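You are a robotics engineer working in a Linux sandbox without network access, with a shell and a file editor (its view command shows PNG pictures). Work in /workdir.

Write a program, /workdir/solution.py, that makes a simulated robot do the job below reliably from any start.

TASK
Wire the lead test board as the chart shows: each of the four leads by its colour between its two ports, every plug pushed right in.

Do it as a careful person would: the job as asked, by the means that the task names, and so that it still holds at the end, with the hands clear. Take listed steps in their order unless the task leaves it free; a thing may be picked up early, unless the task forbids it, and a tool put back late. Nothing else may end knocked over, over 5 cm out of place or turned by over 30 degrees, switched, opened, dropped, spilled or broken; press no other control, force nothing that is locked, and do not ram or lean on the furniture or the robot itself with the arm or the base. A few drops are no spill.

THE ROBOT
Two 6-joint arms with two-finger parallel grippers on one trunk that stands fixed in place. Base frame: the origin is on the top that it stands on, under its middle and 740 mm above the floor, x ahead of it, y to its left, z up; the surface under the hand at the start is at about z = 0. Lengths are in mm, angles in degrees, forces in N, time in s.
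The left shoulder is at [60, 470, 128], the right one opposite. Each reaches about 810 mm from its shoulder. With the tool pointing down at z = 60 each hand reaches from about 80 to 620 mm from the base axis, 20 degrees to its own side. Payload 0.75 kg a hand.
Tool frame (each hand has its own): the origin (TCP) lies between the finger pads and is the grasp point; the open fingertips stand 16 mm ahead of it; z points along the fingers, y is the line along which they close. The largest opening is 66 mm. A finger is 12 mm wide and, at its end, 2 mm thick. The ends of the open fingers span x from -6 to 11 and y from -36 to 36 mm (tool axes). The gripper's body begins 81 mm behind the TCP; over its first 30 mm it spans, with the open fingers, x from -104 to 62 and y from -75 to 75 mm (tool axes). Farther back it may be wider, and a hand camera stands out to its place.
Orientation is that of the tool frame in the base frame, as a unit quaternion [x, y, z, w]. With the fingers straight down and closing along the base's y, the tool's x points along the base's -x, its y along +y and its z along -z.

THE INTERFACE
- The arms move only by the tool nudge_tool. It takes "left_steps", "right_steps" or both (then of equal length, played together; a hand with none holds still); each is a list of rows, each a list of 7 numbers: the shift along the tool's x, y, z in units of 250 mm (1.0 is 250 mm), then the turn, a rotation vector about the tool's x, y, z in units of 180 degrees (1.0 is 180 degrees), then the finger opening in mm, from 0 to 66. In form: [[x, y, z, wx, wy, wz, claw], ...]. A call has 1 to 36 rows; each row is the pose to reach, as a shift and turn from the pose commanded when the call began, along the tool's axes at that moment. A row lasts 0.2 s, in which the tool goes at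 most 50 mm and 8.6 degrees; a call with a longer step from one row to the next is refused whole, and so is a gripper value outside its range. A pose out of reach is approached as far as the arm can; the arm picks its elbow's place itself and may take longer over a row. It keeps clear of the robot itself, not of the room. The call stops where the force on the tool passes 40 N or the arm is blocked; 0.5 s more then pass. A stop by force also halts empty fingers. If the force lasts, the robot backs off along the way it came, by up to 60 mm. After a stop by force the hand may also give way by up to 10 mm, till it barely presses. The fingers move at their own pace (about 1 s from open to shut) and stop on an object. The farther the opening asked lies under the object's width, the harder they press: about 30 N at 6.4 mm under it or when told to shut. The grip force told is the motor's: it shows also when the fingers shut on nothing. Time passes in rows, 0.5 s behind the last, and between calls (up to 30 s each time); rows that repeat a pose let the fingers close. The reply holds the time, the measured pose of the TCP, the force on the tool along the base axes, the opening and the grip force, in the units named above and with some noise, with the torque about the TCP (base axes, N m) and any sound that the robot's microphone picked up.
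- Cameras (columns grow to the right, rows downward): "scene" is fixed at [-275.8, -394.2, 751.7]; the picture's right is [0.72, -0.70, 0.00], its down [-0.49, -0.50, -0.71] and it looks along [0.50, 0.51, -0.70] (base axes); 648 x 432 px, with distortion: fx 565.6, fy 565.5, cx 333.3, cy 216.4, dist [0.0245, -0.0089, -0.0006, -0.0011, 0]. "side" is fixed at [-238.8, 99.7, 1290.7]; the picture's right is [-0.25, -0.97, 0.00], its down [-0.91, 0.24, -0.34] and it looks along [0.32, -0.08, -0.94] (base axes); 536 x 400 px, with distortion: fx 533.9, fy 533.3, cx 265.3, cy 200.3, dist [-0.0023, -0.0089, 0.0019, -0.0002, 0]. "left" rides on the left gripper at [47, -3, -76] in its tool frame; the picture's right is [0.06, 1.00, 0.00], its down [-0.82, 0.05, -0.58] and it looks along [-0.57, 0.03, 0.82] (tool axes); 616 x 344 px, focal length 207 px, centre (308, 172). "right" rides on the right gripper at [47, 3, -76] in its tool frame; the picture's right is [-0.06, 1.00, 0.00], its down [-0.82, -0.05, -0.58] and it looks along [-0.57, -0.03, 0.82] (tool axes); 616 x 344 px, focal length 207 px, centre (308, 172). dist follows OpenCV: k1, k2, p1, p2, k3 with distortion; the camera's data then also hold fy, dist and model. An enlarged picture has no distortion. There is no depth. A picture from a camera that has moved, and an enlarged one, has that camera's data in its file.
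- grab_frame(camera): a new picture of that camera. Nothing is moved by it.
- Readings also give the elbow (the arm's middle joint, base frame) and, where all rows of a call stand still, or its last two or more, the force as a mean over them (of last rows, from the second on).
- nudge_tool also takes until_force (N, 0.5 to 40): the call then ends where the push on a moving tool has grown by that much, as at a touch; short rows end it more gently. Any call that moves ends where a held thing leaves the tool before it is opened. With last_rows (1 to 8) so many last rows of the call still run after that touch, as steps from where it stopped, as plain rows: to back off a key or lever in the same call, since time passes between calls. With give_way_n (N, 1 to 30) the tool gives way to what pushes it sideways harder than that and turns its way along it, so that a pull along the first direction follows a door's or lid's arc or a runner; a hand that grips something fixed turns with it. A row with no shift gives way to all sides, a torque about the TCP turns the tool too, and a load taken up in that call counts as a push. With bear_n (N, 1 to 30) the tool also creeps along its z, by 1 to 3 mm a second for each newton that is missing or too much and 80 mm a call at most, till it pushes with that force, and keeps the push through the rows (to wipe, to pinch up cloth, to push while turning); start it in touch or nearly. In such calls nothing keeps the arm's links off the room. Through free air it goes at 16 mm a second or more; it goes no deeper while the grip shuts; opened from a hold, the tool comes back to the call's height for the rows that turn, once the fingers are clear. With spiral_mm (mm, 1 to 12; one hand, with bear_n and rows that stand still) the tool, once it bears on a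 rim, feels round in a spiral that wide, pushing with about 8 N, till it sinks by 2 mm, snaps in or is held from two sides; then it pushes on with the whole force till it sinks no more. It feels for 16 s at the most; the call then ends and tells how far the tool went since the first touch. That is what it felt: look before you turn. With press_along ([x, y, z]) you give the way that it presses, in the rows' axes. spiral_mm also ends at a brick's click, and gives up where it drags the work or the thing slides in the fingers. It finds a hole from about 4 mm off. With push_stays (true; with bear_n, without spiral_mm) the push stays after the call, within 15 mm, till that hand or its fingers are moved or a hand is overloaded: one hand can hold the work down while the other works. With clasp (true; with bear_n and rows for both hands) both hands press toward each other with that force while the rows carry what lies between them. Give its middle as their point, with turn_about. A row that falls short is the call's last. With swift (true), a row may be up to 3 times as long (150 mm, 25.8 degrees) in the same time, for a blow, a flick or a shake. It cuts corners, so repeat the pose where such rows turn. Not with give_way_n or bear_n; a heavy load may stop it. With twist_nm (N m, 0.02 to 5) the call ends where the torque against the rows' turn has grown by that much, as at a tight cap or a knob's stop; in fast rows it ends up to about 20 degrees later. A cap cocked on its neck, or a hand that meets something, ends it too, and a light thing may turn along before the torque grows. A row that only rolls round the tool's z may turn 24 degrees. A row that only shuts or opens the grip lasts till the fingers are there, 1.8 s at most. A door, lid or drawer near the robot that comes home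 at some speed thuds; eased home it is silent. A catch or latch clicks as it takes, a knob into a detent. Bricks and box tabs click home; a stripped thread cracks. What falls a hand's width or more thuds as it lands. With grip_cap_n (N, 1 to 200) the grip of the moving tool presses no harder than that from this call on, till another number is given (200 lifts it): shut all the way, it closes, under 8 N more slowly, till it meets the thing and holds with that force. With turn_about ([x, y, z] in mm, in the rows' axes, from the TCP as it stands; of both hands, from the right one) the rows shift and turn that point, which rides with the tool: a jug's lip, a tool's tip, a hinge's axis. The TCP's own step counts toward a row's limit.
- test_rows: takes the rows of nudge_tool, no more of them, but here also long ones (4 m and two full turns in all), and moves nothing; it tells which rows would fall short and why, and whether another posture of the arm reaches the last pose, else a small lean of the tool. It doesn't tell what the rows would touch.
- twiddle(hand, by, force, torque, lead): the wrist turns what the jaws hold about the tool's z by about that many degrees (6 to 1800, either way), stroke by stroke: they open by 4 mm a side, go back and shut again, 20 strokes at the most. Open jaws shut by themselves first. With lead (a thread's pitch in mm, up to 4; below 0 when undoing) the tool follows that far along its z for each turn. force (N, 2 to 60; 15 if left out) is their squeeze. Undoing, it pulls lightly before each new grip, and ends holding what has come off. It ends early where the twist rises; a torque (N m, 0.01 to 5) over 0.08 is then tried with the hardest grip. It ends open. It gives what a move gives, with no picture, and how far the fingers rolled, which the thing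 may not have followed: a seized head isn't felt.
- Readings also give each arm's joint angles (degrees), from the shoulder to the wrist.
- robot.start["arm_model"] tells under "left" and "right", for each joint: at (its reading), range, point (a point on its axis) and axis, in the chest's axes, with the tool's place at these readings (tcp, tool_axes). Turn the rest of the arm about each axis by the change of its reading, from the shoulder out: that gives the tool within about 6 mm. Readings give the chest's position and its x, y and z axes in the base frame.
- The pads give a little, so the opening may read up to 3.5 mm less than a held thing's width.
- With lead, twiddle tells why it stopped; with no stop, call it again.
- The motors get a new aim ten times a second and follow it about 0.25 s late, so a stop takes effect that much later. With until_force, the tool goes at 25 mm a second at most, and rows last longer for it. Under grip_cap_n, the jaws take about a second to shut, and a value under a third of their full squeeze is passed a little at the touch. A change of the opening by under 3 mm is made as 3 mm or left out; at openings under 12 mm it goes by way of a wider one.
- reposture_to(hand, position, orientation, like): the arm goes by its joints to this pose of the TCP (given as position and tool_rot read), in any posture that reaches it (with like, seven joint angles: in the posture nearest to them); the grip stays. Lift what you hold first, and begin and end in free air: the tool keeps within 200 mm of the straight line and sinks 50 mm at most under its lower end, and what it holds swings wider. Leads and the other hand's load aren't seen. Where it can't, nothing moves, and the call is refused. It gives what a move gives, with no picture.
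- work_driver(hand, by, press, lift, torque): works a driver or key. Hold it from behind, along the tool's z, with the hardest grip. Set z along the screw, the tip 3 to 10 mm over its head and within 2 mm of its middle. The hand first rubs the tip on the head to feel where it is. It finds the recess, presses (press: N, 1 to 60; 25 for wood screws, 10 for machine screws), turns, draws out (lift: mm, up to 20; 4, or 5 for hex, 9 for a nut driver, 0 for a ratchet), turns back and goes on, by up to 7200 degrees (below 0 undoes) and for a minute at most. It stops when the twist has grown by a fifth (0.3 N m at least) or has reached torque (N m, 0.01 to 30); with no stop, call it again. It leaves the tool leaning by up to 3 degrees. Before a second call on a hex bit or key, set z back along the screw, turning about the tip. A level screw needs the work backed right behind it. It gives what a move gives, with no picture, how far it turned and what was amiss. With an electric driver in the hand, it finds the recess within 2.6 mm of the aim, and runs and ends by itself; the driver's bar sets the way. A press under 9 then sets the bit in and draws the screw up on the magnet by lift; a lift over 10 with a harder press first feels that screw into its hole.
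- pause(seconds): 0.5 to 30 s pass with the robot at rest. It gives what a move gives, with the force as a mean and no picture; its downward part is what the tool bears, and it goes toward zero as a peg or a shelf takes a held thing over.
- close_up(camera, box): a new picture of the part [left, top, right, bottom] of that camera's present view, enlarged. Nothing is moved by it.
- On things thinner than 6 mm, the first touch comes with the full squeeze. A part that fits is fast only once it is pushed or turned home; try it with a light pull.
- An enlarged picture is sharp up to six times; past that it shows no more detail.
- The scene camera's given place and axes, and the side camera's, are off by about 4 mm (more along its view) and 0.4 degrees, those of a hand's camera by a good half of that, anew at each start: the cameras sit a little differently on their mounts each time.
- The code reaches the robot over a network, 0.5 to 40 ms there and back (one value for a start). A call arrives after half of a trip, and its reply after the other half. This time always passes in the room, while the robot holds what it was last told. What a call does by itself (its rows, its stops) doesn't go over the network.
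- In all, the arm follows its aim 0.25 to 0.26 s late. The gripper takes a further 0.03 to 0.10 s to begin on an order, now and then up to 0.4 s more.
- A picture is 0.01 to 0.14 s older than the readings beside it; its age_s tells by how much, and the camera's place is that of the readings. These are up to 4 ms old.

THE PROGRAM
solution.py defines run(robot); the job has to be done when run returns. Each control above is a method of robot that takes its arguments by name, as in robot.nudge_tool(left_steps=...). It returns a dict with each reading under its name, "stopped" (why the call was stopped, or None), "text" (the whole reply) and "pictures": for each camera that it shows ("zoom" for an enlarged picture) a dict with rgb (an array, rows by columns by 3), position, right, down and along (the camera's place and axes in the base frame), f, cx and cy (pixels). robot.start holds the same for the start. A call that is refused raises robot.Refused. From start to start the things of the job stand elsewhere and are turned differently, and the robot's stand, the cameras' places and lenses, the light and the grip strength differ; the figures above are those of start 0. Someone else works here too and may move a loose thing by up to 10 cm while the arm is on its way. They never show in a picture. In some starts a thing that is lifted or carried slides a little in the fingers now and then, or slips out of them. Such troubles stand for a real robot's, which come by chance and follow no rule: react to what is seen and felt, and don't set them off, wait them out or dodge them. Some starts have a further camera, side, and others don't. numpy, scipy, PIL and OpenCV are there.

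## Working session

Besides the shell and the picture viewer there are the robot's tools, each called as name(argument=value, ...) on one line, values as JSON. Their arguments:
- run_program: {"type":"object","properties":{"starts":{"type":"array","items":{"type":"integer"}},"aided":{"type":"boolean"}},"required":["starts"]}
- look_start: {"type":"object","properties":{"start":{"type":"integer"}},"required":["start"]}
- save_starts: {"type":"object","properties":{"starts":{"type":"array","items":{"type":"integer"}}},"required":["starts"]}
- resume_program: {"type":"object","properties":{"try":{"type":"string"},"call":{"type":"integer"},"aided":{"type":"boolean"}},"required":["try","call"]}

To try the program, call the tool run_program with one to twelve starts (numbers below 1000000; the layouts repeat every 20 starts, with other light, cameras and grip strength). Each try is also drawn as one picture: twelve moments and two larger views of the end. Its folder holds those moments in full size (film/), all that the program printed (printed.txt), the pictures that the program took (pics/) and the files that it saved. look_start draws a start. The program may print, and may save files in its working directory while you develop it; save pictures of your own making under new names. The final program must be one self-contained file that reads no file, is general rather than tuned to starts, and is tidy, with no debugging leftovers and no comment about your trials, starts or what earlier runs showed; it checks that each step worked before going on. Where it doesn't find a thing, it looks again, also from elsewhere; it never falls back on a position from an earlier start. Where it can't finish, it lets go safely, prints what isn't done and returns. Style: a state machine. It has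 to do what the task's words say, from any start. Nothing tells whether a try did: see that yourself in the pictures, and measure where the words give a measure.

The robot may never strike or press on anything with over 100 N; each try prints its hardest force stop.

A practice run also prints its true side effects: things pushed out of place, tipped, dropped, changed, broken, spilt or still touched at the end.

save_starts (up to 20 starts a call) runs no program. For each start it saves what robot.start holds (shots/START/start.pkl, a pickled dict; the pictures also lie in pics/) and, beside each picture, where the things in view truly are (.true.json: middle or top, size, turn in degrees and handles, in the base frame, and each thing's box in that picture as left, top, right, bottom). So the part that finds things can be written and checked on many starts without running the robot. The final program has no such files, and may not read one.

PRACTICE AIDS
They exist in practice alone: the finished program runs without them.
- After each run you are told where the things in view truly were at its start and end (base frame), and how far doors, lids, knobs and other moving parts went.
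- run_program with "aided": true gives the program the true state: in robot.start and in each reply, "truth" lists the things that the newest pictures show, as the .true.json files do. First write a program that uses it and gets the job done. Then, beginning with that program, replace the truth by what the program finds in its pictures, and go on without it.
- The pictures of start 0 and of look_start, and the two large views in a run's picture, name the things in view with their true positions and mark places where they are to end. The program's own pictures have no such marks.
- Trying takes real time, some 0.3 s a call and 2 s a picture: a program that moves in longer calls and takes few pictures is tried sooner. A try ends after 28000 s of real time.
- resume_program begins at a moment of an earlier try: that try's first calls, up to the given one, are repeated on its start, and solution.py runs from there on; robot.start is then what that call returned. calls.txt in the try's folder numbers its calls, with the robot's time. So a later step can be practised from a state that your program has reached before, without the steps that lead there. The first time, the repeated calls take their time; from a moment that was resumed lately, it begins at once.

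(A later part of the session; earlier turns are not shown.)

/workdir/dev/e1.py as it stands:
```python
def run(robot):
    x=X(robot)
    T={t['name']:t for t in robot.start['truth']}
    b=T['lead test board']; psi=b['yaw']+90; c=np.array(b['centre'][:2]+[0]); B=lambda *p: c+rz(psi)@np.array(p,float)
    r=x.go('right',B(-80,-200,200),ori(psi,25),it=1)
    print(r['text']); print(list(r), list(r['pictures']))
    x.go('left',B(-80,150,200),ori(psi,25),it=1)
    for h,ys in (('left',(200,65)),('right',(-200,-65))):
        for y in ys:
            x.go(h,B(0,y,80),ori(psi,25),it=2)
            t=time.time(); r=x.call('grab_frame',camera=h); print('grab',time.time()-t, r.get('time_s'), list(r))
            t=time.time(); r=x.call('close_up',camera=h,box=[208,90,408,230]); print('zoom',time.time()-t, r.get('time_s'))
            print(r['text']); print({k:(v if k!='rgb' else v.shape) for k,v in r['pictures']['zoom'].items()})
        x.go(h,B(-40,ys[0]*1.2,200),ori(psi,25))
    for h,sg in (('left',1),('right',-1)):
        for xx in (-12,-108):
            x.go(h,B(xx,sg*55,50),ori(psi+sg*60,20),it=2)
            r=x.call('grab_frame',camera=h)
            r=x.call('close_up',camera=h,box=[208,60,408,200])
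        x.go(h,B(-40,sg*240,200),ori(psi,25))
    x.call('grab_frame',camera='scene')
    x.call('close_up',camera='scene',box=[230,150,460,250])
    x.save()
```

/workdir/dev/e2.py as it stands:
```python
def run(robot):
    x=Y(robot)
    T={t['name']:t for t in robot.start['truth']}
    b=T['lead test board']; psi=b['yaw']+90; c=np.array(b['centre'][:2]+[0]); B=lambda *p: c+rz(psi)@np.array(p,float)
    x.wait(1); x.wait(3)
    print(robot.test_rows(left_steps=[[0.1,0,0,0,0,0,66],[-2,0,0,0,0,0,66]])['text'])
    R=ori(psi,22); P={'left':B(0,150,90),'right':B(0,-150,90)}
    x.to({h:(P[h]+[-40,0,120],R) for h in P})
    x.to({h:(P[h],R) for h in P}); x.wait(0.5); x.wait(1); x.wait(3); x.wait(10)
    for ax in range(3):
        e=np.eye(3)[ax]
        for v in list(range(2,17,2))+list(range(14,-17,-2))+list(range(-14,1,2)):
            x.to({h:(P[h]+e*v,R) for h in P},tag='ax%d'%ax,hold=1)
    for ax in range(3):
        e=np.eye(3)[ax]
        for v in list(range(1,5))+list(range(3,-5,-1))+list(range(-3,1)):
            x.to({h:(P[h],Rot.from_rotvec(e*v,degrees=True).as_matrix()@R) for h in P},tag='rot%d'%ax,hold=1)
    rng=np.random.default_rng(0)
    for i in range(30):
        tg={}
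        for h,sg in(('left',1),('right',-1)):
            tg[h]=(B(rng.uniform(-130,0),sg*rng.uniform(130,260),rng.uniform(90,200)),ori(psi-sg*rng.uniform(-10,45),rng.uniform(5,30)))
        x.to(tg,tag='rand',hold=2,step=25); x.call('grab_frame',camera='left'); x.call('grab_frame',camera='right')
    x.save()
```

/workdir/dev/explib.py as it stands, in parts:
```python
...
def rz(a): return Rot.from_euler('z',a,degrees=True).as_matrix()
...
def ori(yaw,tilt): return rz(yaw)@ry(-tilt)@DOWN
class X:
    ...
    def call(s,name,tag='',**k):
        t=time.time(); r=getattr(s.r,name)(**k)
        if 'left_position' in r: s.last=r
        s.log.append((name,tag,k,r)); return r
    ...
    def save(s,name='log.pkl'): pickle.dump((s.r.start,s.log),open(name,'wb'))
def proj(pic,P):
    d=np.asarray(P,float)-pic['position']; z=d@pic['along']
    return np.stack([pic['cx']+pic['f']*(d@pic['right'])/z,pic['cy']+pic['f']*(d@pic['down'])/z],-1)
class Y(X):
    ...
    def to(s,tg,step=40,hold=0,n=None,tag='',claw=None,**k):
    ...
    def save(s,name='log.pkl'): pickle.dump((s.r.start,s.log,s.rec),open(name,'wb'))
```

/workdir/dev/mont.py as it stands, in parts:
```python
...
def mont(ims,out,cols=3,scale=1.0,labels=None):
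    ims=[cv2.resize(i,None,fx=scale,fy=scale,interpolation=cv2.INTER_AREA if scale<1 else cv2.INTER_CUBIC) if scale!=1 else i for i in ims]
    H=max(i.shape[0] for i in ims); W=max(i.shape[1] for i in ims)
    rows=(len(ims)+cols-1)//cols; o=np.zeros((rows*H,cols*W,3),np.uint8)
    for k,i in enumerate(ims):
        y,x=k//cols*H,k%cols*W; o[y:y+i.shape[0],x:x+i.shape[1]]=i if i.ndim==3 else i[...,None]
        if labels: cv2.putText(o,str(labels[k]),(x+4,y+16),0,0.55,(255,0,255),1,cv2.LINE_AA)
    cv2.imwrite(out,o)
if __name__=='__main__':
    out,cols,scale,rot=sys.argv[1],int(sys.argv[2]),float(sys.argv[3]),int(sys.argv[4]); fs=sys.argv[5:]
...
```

```bash
cd /workdir/dev; cat > kin.py <<'EOF'
import numpy as np
from scipy.spatial.transform import Rotation as Rot
def _r(ax,a):
    c,s=np.cos(a),np.sin(a)
    return np.array([[[1,0,0],[0,c,-s],[0,s,c]],[[c,0,s],[0,1,0],[-s,0,c]],[[c,-s,0],[s,c,0],[0,0,1]]][ax])
L1,L2,L3=305.94,300.,199.8
TOOL=np.array([[0,0,1.],[0,1,0],[-1,0,0]])  # tool z along link x
AX=[2,1,1,0,1,0]; LEN=[0,L1,L2,0,0,L3]
def fk(q,sh,jac=False):
    R=np.eye(3); p=np.array(sh,float); ps=[];ws=[]
    for a,ax,l in zip(q,AX,LEN):
        ps.append(p); ws.append(R[:,ax]); R=R@_r(ax,a); p=p+R[:,0]*l
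    R=R@TOOL
    if jac: return p,R,np.array([np.r_[np.cross(w,p-o),w] for o,w in zip(ps,ws)]).T
    return p,R
def ik(p,R,sh):
    w=p-R[:,2]*L3-sh; az=np.arctan2(w[1],w[0]); r=np.hypot(w[0],w[1]); d=np.linalg.norm(w)
    q2=np.arccos(np.clip((d*d-L1*L1-L2*L2)/(2*L1*L2),-1,1))
    q1=-np.arctan2(w[2],r)-np.arctan2(L2*np.sin(q2),L1+L2*np.cos(q2))
    M=(_r(2,az)@_r(1,q1+q2)).T@R@TOOL.T
    q4=np.arccos(np.clip(M[0,0],-1,1)); q3=np.arctan2(M[1,0],-M[2,0]); q5=np.arctan2(M[0,1],M[0,2])
    return np.array([az,q1,q2,q3,q4,q5])
SH={'left':np.array([60,470,128.]),'right':np.array([60,-470,128.])}
def pose(r,h): return np.array(r[h+'_position']),Rot.from_quat(r[h+'_tool_rot']).as_matrix()
EOF
cat > a2.py <<'EOF'
from kin import *; import pickle
np.set_printoptions(precision=2, suppress=True, linewidth=190)
st,log,rec=pickle.load(open('../runs/003_start14/log.pkl','rb'))
h='left'
for k,(tag,cmd,r) in enumerate(rec):
    if k<8 or tag in('ax0','ax2') and k%1==0:
        p,R=pose(r,h); q=ik(p,R,SH[h]); qc=ik(*cmd[h],SH[h]); J=fk(q,SH[h],1)[2]
        tau=J.T@np.r_[np.array(r[h+'_force'])/1000,r[h+'_ft_torque']]
        print(tag,cmd[h][0],p-cmd[h][0],np.degrees(qc-q),tau)
print(np.degrees(q),r[h+'_joint angles']); print(np.degrees(ik(*pose(r,'right'),SH['right'])),r['right_joint angles'])
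EOF
python3 a2.py
```

```text
wait [316.6 158.8 250.5] [ 0.   0.1 -5.1] [-0.   -0.4  -0.44 -0.01  0.11 -0.12] [ 0.4  -0.09 -0.43  0.12 -0.35  0.  ]
wait [316.6 158.8 250.5] [-0.1  0.2 -5.2] [-0.   -0.37 -0.5  -0.01  0.14 -0.12] [ 0.09 -0.13 -0.13  0.   -0.11  0.  ]
 [287. 143. 210.] [ -2.6  -3.1 -11.7] [ 0.27 -1.6   0.    0.59 -0.19  0.28] [-0.59 -0.01 -2.91  0.25 -1.91  0.02]
 [327. 143.  90.] [-3.5 -1.8  1. ] [ 0.37  0.24 -0.03  0.52 -0.09  0.03] [-0.52 -1.3  -1.35  0.02 -0.24 -0.02]
wait [327. 143.  90.] [-3.5 -1.6 -0.2] [ 0.38  0.12 -0.12  0.42  0.01  0.03] [-0.33 -1.26 -1.12  0.06 -0.05 -0.  ]
wait [327. 143.  90.] [-3.6 -1.3 -0.6] [ 0.37  0.14 -0.23  0.4   0.09  0.07] [-0.36 -1.24 -1.36  0.06 -0.24 -0.01]
wait [327. 143.  90.] [-3.6 -0.9 -1.3] [ 0.37  0.08 -0.3   0.32  0.1   0.13] [ 0.02 -0.99 -0.75  0.08  0.08 -0.04]
wait [327. 143.  90.] [-3.6 -0.2 -2.8] [ 0.29 -0.02 -0.46  0.35  0.24 -0.01] [ 0.18 -0.5  -0.07  0.1   0.27  0.03]
ax0 [329. 143.  90.] [-3.7  1.2 -2.6] [ 0.24  0.13 -0.63  0.29  0.13  0.18] [ 0.29  0.16  1.49 -0.12  0.98 -0.  ]
ax0 [331. 143.  90.] [-3.2  2.7 -2.9] [ 0.09  0.21 -0.81  0.23  0.14  0.2 ] [ 0.    0.42  2.69 -0.38  1.59  0.01]
ax0 [333. 143.  90.] [-3.1  3.4 -3.7] [ 0.04  0.19 -0.95  0.15  0.22  0.13] [ 0.28  0.41  2.74 -0.36  1.69  0.  ]
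ax0 [335. 143.  90.] [-2.6  2.4 -3.1] [ 0.08  0.11 -0.74  0.08  0.19  0.41] [ 0.27  0.11  2.35 -0.32  1.49 -0.03]
ax0 [337. 143.  90.] [-2.5  2.  -2.6] [ 0.14  0.12 -0.67 -0.04  0.15  0.4 ] [-0.04  0.67  3.3  -0.53  1.74  0.  ]
ax0 [339. 143.  90.] [-2.   2.4 -2.9] [ 0.08  0.05 -0.64 -0.08  0.1   0.35] [ 1.01  0.68  3.15 -0.1   1.77  0.01]
ax0 [341. 143.  90.] [-2.1  1.9 -2.4] [ 0.09  0.1  -0.6  -0.01  0.15  0.2 ] [-0.29  0.06  1.97 -0.37  1.18  0.02]
ax0 [343. 143.  90.] [-2.5  2.8 -2.9] [ 0.13  0.1  -0.71 -0.15 -0.    0.43] [ 0.38  0.22  2.84 -0.29  1.71  0.01]
ax0 [341. 143.  90.] [-0.4  2.6 -2.8] [-0.17  0.01 -0.55  0.01  0.26  0.07] [ 0.42  0.25  2.35 -0.17  1.34  0.02]
ax0 [339. 143.  90.] [ 0.   1.5 -2.8] [-0.14 -0.17 -0.29  0.04  0.19 -0.05] [ 0.07 -0.55 -0.03  0.02  0.25  0.02]
ax0 [337. 143.  90.] [ 0.2  0.  -2.8] [-0.08 -0.36 -0.02  0.09  0.18  0.09] [-0.14 -0.51 -0.55  0.01 -0.15 -0.02]
ax0 [335. 143.  90.] [ 0.9 -1.  -2.9] [-0.09 -0.56  0.25  0.12  0.15 -0.08] [ 0.23 -0.73 -1.21  0.25 -0.59 -0.  ]
ax0 [333. 143.  90.] [ 1.2 -0.1 -4.7] [-0.26 -0.71  0.13  0.29  0.27 -0.28] [-0.14 -0.52 -1.74  0.21 -1.07  0.02]
ax0 [331. 143.  90.] [ 0.8 -0.4 -5.7] [-0.16 -0.87  0.15  0.18  0.24  0.02] [-0.26 -0.37 -2.26  0.18 -1.43 -0.04]
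ax0 [329. 143.  90.] [ 0.  -0.6 -7.3] [-0.03 -1.09  0.15  0.16  0.17  0.07] [ 0.21 -0.26 -2.05  0.35 -1.28 -0.02]
ax0 [327. 143.  90.] [-0.7 -0.4 -8.8] [ 0.08 -1.25  0.05  0.02  0.17  0.19] [-0.24 -0.51 -2.46  0.24 -1.51 -0.05]
ax0 [325. 143.  90.] [ -0.5   0.  -10.1] [ 0.01 -1.4   0.01  0.07  0.23  0.13] [-0.28  0.44 -2.07  0.16 -1.62 -0.01]
ax0 [323. 143.  90.] [ -0.3   0.8 -11.3] [-0.1  -1.49 -0.1   0.12  0.31  0.04] [-0.4  -0.24 -3.1   0.29 -2.    0.  ]
ax0 [321. 143.  90.] [ -0.4   0.5 -12.1] [-0.04 -1.66 -0.04  0.05  0.28  0.16] [-0.14  0.51 -2.27  0.21 -1.78 -0.03]
ax0 [319. 143.  90.] [  0.4  -0.1 -12.2] [-0.1  -1.82  0.17  0.08  0.26  0.07] [-0.02  0.48 -2.4   0.31 -1.88 -0.01]
ax0 [317. 143.  90.] [ -0.1   0.  -11.6] [-0.04 -1.71  0.14  0.1   0.17  0.08] [-0.52  0.74 -2.34  0.09 -1.98 -0.01]
ax0 [315. 143.  90.] [  0.2  -0.1 -11. ] [-0.11 -1.64  0.16  0.18  0.22 -0.04] [-0.65  0.18 -2.83  0.11 -2.08 -0.04]
ax0 [313. 143.  90.] [ -0.2  -0.1 -10.9] [-0.06 -1.59  0.1   0.19  0.23 -0.11] [-0.49  0.02 -2.86  0.26 -1.98  0.01]
ax0 [311. 143.  90.] [ -0.2  -0.4 -11. ] [ 0.   -1.63  0.1   0.04  0.28  0.06] [-0.48  0.06 -2.84  0.23 -2.02  0.  ]
ax0 [313. 143.  90.] [ -2.3  -0.3 -11. ] [ 0.28 -1.45 -0.16 -0.01  0.25  0.37] [-0.67  0.38 -2.19  0.   -1.72 -0.05]
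ax0 [315. 143.  90.] [ -2.2   1.4 -10.9] [ 0.18 -1.27 -0.38 -0.08  0.17  0.54] [-0.51  0.31 -1.22 -0.07 -0.88 -0.05]
ax0 [317. 143.  90.] [ -2.2   3.  -10.7] [ 0.09 -1.08 -0.61 -0.12  0.13  0.48] [-0.07  0.53 -0.11 -0.04 -0.17 -0.03]
ax0 [319. 143.  90.] [ -2.5   3.9 -10.4] [ 0.1  -0.96 -0.71 -0.17 -0.02  0.59] [-0.14  0.96  0.28 -0.09 -0.08 -0.  ]
ax0 [321. 143.  90.] [-2.8  4.  -9.6] [ 0.1  -0.78 -0.79 -0.11  0.02  0.43] [ 0.2   1.24  2.16 -0.26  0.95  0.01]
ax0 [323. 143.  90.] [-3.1  3.8 -8. ] [ 0.14 -0.5  -0.86 -0.11  0.06  0.45] [ 0.32  0.78  1.88 -0.16  1.01 -0.01]
ax0 [325. 143.  90.] [-2.1  3.2 -6.1] [ 0.06 -0.37 -0.68 -0.09  0.05  0.29] [-0.19  0.66  2.11 -0.37  1.1   0.02]
ax0 [327. 143.  90.] [-1.8  3.3 -5.4] [ 0.03 -0.24 -0.74 -0.16  0.14  0.31] [-0.29  0.33  2.45 -0.47  1.5   0.02]
ax2 [327. 143.  92.] [ -1.5   0.8 -13.2] [ 0.11 -1.75 -0.1   0.01  0.09  0.43] [-0.62  0.28 -2.08  0.11 -1.48 -0.01]
ax2 [327. 143.  94.] [ -1.9   1.2 -14.7] [ 0.12 -1.76 -0.41 -0.07  0.42  0.37] [-0.44  1.53  0.26 -0.2  -0.66  0.  ]
ax2 [327. 143.  96.] [ -2.5   2.  -15.7] [ 0.15 -1.8  -0.53 -0.07  0.32  0.41] [-0.3   1.95  0.81 -0.24 -0.51  0.01]
ax2 [327. 143.  98.] [ -2.5   2.3 -15.4] [ 0.1  -1.66 -0.67 -0.02  0.44  0.34] [-0.51  1.97  1.22 -0.37 -0.25  0.01]
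ax2 [327. 143. 100.] [ -3.1   3.5 -15.7] [ 0.12 -1.52 -0.94 -0.11  0.42  0.55] [-0.02  2.13  1.44 -0.32 -0.17 -0.04]
ax2 [327. 143. 102.] [ -3.3   3.7 -15.7] [ 0.13 -1.47 -1.01 -0.12  0.41  0.68] [ 0.28  2.11  1.39 -0.13 -0.18 -0.  ]
ax2 [327. 143. 104.] [ -3.3   3.7 -15.8] [ 0.15 -1.5  -0.98 -0.15  0.35  0.48] [-0.3   2.66  1.73 -0.41 -0.23 -0.  ]
ax2 [327. 143. 106.] [ -3.2   3.5 -15.7] [ 0.16 -1.51 -0.94 -0.14  0.32  0.46] [ 0.05  2.33  1.57 -0.22 -0.14  0.01]
ax2 [327. 143. 104.] [ -2.8   3.6 -13.4] [ 0.07 -1.31 -0.74  0.01  0.06  0.3 ] [-0.45  0.67 -0.47 -0.11 -0.48 -0.01]
ax2 [327. 143. 102.] [ -2.2   3.1 -11.3] [ 0.02 -1.13 -0.58  0.07  0.01  0.16] [-0.03  0.58 -0.57  0.06 -0.38 -0.02]
ax2 [327. 143. 100.] [-1.9  2.  -8.9] [ 0.08 -1.04 -0.22  0.09 -0.28  0.08] [ 0.1   0.58 -0.16 -0.04 -0.14 -0.02]
ax2 [327. 143.  98.] [-1.5  1.3 -6.7] [ 0.06 -0.73 -0.25  0.09 -0.03  0.05] [-0.29 -0.16 -1.05  0.05 -0.46 -0.  ]
ax2 [327. 143.  96.] [-1.2  0.9 -4.8] [ 0.06 -0.54 -0.14  0.09 -0.09  0.23] [-0.18 -0.29 -1.64  0.18 -0.75  0.  ]
ax2 [327. 143.  94.] [-1.   0.3 -3.5] [ 0.04 -0.47  0.03  0.21 -0.18 -0.03] [-0.18 -0.64 -1.75  0.18 -0.66 -0.04]
ax2 [327. 143.  92.] [-1.2  0.4 -2.5] [ 0.05 -0.22 -0.13  0.19 -0.01  0.01] [-0.04 -0.91 -1.85  0.25 -0.59 -0.02]
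ax2 [327. 143.  90.] [-1.   0.2 -1.3] [ 0.05 -0.08 -0.11  0.15  0.   -0.12] [-0.22 -1.25 -1.91  0.24 -0.54  0.  ]
ax2 [327. 143.  88.] [-0.7 -0.3  0.6] [ 0.04  0.11  0.    0.19 -0.04 -0.09] [-0.38 -1.38 -1.84  0.09 -0.45 -0.04]
ax2 [327. 143.  86.] [-0.6 -0.2  1.1] [ 0.08  0.17 -0.    0.06 -0.09  0.12] [ 0.04 -1.84 -1.56  0.29 -0.05  0.02]
ax2 [327. 143.  84.] [-0.1 -0.4  0.7] [-0.02  0.04  0.12  0.21 -0.08 -0.06] [ 0.04 -1.14 -0.71  0.08  0.18 -0.01]
ax2 [327. 143.  82.] [ 0.  -0.9  1.5] [ 0.04  0.06  0.23  0.11 -0.17 -0.1 ] [-0.36 -1.3  -0.96  0.04  0.07  0.01]
ax2 [327. 143.  80.] [-0.2 -0.4  1.3] [ 0.04  0.13  0.1   0.08 -0.13  0.05] [-0.35 -1.83 -1.98  0.17 -0.35 -0.03]
ax2 [327. 143.  78.] [-0.4 -0.3  1. ] [ 0.06  0.13  0.03  0.06 -0.07  0.1 ] [-0.26 -1.34 -1.34  0.14 -0.12  0.02]
ax2 [327. 143.  76.] [-0.1 -0.4  1. ] [ 0.03  0.09  0.08  0.07 -0.08  0.06] [ 0.01 -1.58 -1.38  0.16 -0.04 -0.07]
ax2 [327. 143.  74.] [ 0.  -0.4  0.4] [0.01 0.03 0.04 0.04 0.02 0.1 ] [ 0.14 -1.27 -1.43  0.3  -0.17  0.01]
ax2 [327. 143.  76.] [-0.2 -0.2 -2. ] [ 0.06 -0.22 -0.12 -0.15  0.25  0.49] [ 0.34 -0.45  0.12  0.08  0.2  -0.03]
ax2 [327. 143.  78.] [-0.3  0.6 -4.1] [-0.01 -0.37 -0.34 -0.17  0.47  0.53] [ 0.13  0.12  0.45 -0.    0.06 -0.  ]
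ax2 [327. 143.  80.] [-1.   1.7 -6.4] [ 0.01 -0.6  -0.45 -0.15  0.31  0.33] [ 0.23  1.11  2.08 -0.28  0.66 -0.01]
ax2 [327. 143.  82.] [-1.6  2.7 -8.4] [-0.01 -0.75 -0.61 -0.06  0.31  0.42] [ 0.32  0.83  1.43 -0.13  0.39 -0.  ]
ax2 [327. 143.  84.] [ -2.1   3.4 -10.2] [ 0.04 -0.87 -0.82 -0.22  0.39  0.52] [-0.22  1.35  2.   -0.36  0.47  0.03]
ax2 [327. 143.  86.] [ -2.    3.1 -11.4] [ 0.03 -1.09 -0.73 -0.16  0.4   0.38] [ 0.23  1.59  1.74 -0.17  0.36  0.02]
ax2 [327. 143.  88.] [ -2.1   3.  -12.5] [ 0.03 -1.26 -0.69 -0.1   0.38  0.37] [ 0.11  1.84  1.69 -0.26  0.15 -0.01]
ax2 [327. 143.  90.] [ -1.9   3.  -13.1] [-0.01 -1.4  -0.58 -0.02  0.26  0.38] [-0.21  2.07  1.96 -0.4   0.15  0.03]
[-59.55 -67.02  96.23  23.67  53.38 -72.57] [67.4, 1.0, 0.0, 107.3, -13.9, 63.4, 59.0]
[ 63.51 -85.83  98.8  -17.13  58.72  42.15] [63.5, -7.0, 0.0, 110.0, -17.0, 58.8, 42.0]
```

```bash
cd /workdir/dev; cat > rect0.py <<'EOF'
import numpy as np,cv2,pickle,json
from explib import *
def truth_board(i):
    t=json.load(open(f'../shots/{i}/pics/000_scene.true.json'))['things']; T={x['name']:x for x in t}
    b=T['lead test board']; a=np.array(T['yellow lead']['centre'][:2])+T['blue lead']['centre'][:2]-np.array(T['red lead']['centre'][:2])-T['green lead']['centre'][:2]
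    return np.array(b['centre'][:2]+[0.]), b['yaw']+90
def projd(pic,P):
    d=P-pic['position']; z=d@pic['along']; x=d@pic['right']/z; y=d@pic['down']/z
    if 'dist' in pic:
        k1,k2,p1,p2,k3=pic['dist']; r=x*x+y*y; s=1+k1*r+k2*r*r
        x,y=x*s+2*p1*x*y+p2*(r+2*x*x),y*s+p1*(r+2*y*y)+2*p2*x*y
    return np.stack([pic['cx']+pic['f']*x,pic['cy']+pic.get('fy',pic['f'])*y],-1)
if __name__=='__main__':
  out=[]
  for i in (14,15,5,7):
    pic=pickle.load(open(f'../shots/{i}/start.pkl','rb'))['pictures']['scene']; c,psi=truth_board(i)
    Y,Z=np.meshgrid(np.arange(320,-320,-.4),np.arange(150,-5,-.4)); P=np.stack([Y*0+88,Y,Z],-1)@rz(psi).T+c
    uv=projd(pic,P).astype(np.float32); im=cv2.remap(pic['rgb'],uv[...,0],uv[...,1],cv2.INTER_CUBIC)[...,::-1].copy()
    for y in range(-300,301,20):
        u=int((320-y)/.4); cv2.line(im,(u,375),(u,388),(0,0,255)); 
        if y%100==0: cv2.putText(im,str(y),(u,372),0,.4,(0,0,255))
    for z in range(0,150,20): v=int((150-z)/.4); cv2.line(im,(0,v),(15,v),(0,0,255)); cv2.putText(im,str(z),(15,v),0,.4,(0,0,255))
    out.append(im)
  cv2.imwrite('../v/a.png',np.vstack(out))
EOF
python3 rect0.py
```

```text
(no output)
```

View /workdir/v/a.png

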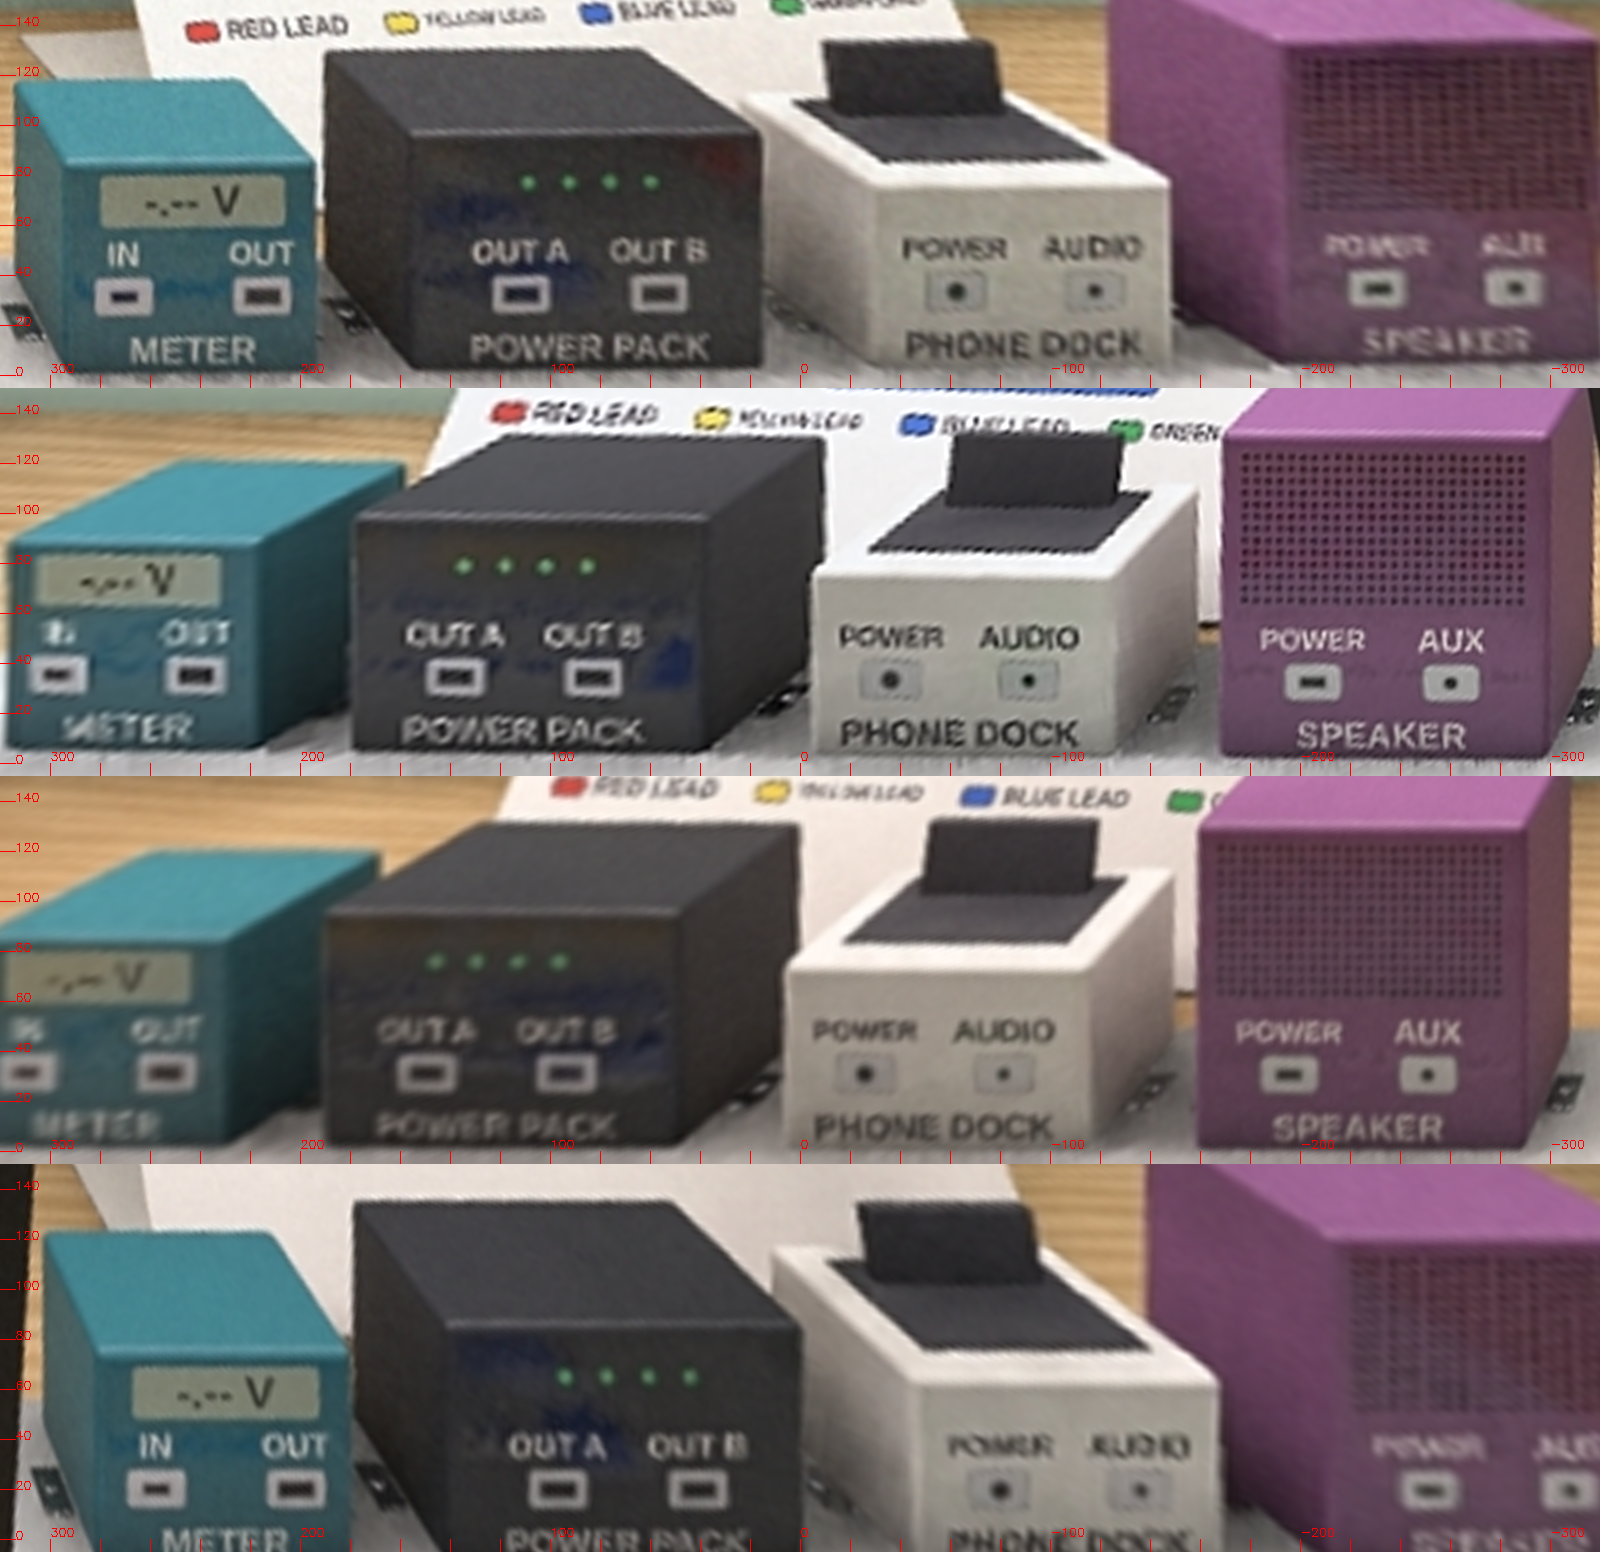

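```bash
cd /workdir/dev; cat >> explib.py <<'EOF'
def zoom(x,h,P,k,tag=''):
    p,R=x.pose(h); sg=1 if h=='left' else -1
    pic=x.call('grab_frame',tag,camera=h)['pictures'][h]; u,v=proj(pic,P); w,hh=616/k/2,344/k/2
    u=np.clip(u,w,616-w); v=np.clip(v,hh,344-hh)
    return x.call('close_up',tag,camera=h,box=[float(u-w),float(v-hh),float(u+w),float(v+hh)])
EOF
cat > e3.py <<'EOF'
def run(robot):
    x=Y(robot)
    T={t['name']:t for t in robot.start['truth']}
    b=T['lead test board']; psi=b['yaw']+90; c=np.array(b['centre'][:2]+[0]); B=lambda *p: c+rz(psi)@np.array(p,float)
    park={'left':(B(-60,280,230),ori(psi,20)),'right':(B(-60,-280,230),ori(psi,20))}
    x.to(park)
    for h,ys in (('left',(255,98,-77)),('right',(-245,-77,98))):
        for y in ys:
            for yaw,d,z,tilt in ((0,75,75,28),(-28,75,100,22),(28,75,100,22),(0,45,62,28)):
                if abs(y-(470 if h=='left' else -470))>500 and yaw*(1 if h=='left' else -1)>0: continue
                F=B(72,y,0); p=F+rz(psi+yaw)@np.array([-d,0,z+6]); x.to({h:(p,ori(psi+yaw,tilt))},hold=2,step=25)
                zoom(x,h,B(72,y,45),2.4,('dev',y))
                if d==45:
                    for s in(-1,1):
                        x.to({h:(p+rz(psi)@np.array([0,27.5*s,0]),ori(psi+yaw,tilt))},hold=2,step=25)
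                        zoom(x,h,B(72,y+27.5*s,38),4.5,('port',y+27.5*s))
        x.to({h:park[h]})
    for h,sg in(('left',1),('right',-1)):
        for xx in(10,-34,-86,-130):
            for tilt,yaw,o in((0,90,[0,45,75]),(25,0,[-25,0,60])):
                P=B(xx,sg*70,13); x.to({h:(B(xx+o[0],sg*70+sg*(o[1]-45)*(yaw>0),o[2]+5),ori(psi-sg*yaw,tilt))},hold=2,step=25)
                zoom(x,h,P,3,('plug',xx,sg))
        x.to({h:park[h]})
    x.save()
EOF
cat explib.py e3.py > ../solution.py
```

```text
(no output)
```

run_program(starts=[19], aided=true)

```text
start 19: the program ran to its end; ended at 127 s after 155 calls; force stops 0; side effects: none; picture: runs/004_start19/film.png
truly, at the start (base frame, mm): red lead middle [188.0, -216.0, 10.0]; red wide plug middle [165.0, -73.0, 13.0], turned 0.0 degrees; red narrow plug middle [209.0, -71.0, 13.0], turned 0.0 degrees; yellow lead middle [185.0, 213.0, 10.0]; yellow wide plug middle [164.0, 69.0, 13.0], turned -180.0 degrees; yellow barrel plug middle [208.0, 69.0, 14.0], turned -180.0 degrees; blue lead middle [281.0, 213.0, 10.0]; blue wide plug middle [260.0, 69.0, 13.0], turned -180.0 degrees; blue narrow plug middle [304.0, 69.0, 13.0], turned -180.0 degrees; green lead middle [284.0, -215.0, 10.0]; green jack plug middle [261.0, -68.0, 14.0], turned 0.0 degrees; green jack plug middle [305.0, -68.0, 14.0], turned 0.0 degrees; lead test board middle [294.0, -1.0, 69.0], turned -90.0 degrees; wiring chart middle [593.0, 2.0, 133.0], turned -89.0 degrees; blue polishing cloth middle [359.0, 524.0, 18.0], its own corners [[299.0, 597.0, 9.0], [337.0, 515.0, 1.0], [346.0, 469.0, 4.0], [412.0, 604.0, 1.0]], 26% lying open
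truly, at the end (base frame, mm): red lead middle [188.0, -216.0, 10.0]; red wide plug middle [165.0, -73.0, 13.0], turned 0.0 degrees; red narrow plug middle [209.0, -71.0, 13.0], turned 0.0 degrees; yellow lead middle [185.0, 213.0, 10.0]; yellow wide plug middle [164.0, 69.0, 13.0], turned -180.0 degrees; yellow barrel plug middle [208.0, 69.0, 14.0], turned -180.0 degrees; blue lead middle [281.0, 213.0, 10.0]; blue wide plug middle [260.0, 69.0, 13.0], turned -180.0 degrees; blue narrow plug middle [304.0, 69.0, 13.0], turned -180.0 degrees; green lead middle [284.0, -215.0, 10.0]; green jack plug middle [261.0, -68.0, 14.0], turned 0.0 degrees; green jack plug middle [305.0, -68.0, 14.0], turned 0.0 degrees; blue polishing cloth middle [359.0, 524.0, 18.0], its own corners [[299.0, 597.0, 9.0], [337.0, 515.0, 1.0], [346.0, 469.0, 4.0], [412.0, 604.0, 1.0]], 26% lying open; lead test board middle [294.0, -1.0, 69.0], turned -90.0 degrees; purple t-shirt middle [418.0, -568.0, 44.0], its own corners (two of the hem, then the upper outer ends) [[512.0, -560.0, 4.0], [408.0, -587.0, 2.0], [499.0, -439.0, 12.0], [487.0, -627.0, 1.0]], the middle of its top edge [308.0, -536.0, 4.0], 12% lying open
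```

```bash
cd /workdir/dev; cat > a3.py <<'EOF'
import pickle,cv2; from mont import mont
st,log,rec=pickle.load(open('../runs/004_start19/log.pkl','rb'))
Z=[(t,r['pictures']['zoom']['rgb'][::-1,::-1,::-1].copy()) for n,t,k,r in log if n=='close_up']
P=[z for z in Z if z[0][0]=='port']; mont([z[1] for z in P][:9],'../v/a.png',3,1,[z[0] for z in P])
P=[z for z in Z if z[0][0]=='plug']; P=[P[i] for i in (0,1,2,3,4,5,8,9,12)]; mont([z[1] for z in P],'../v/b.png',3,1,[z[0] for z in P])
EOF
python3 a3.py
```

```text
(no output)
```

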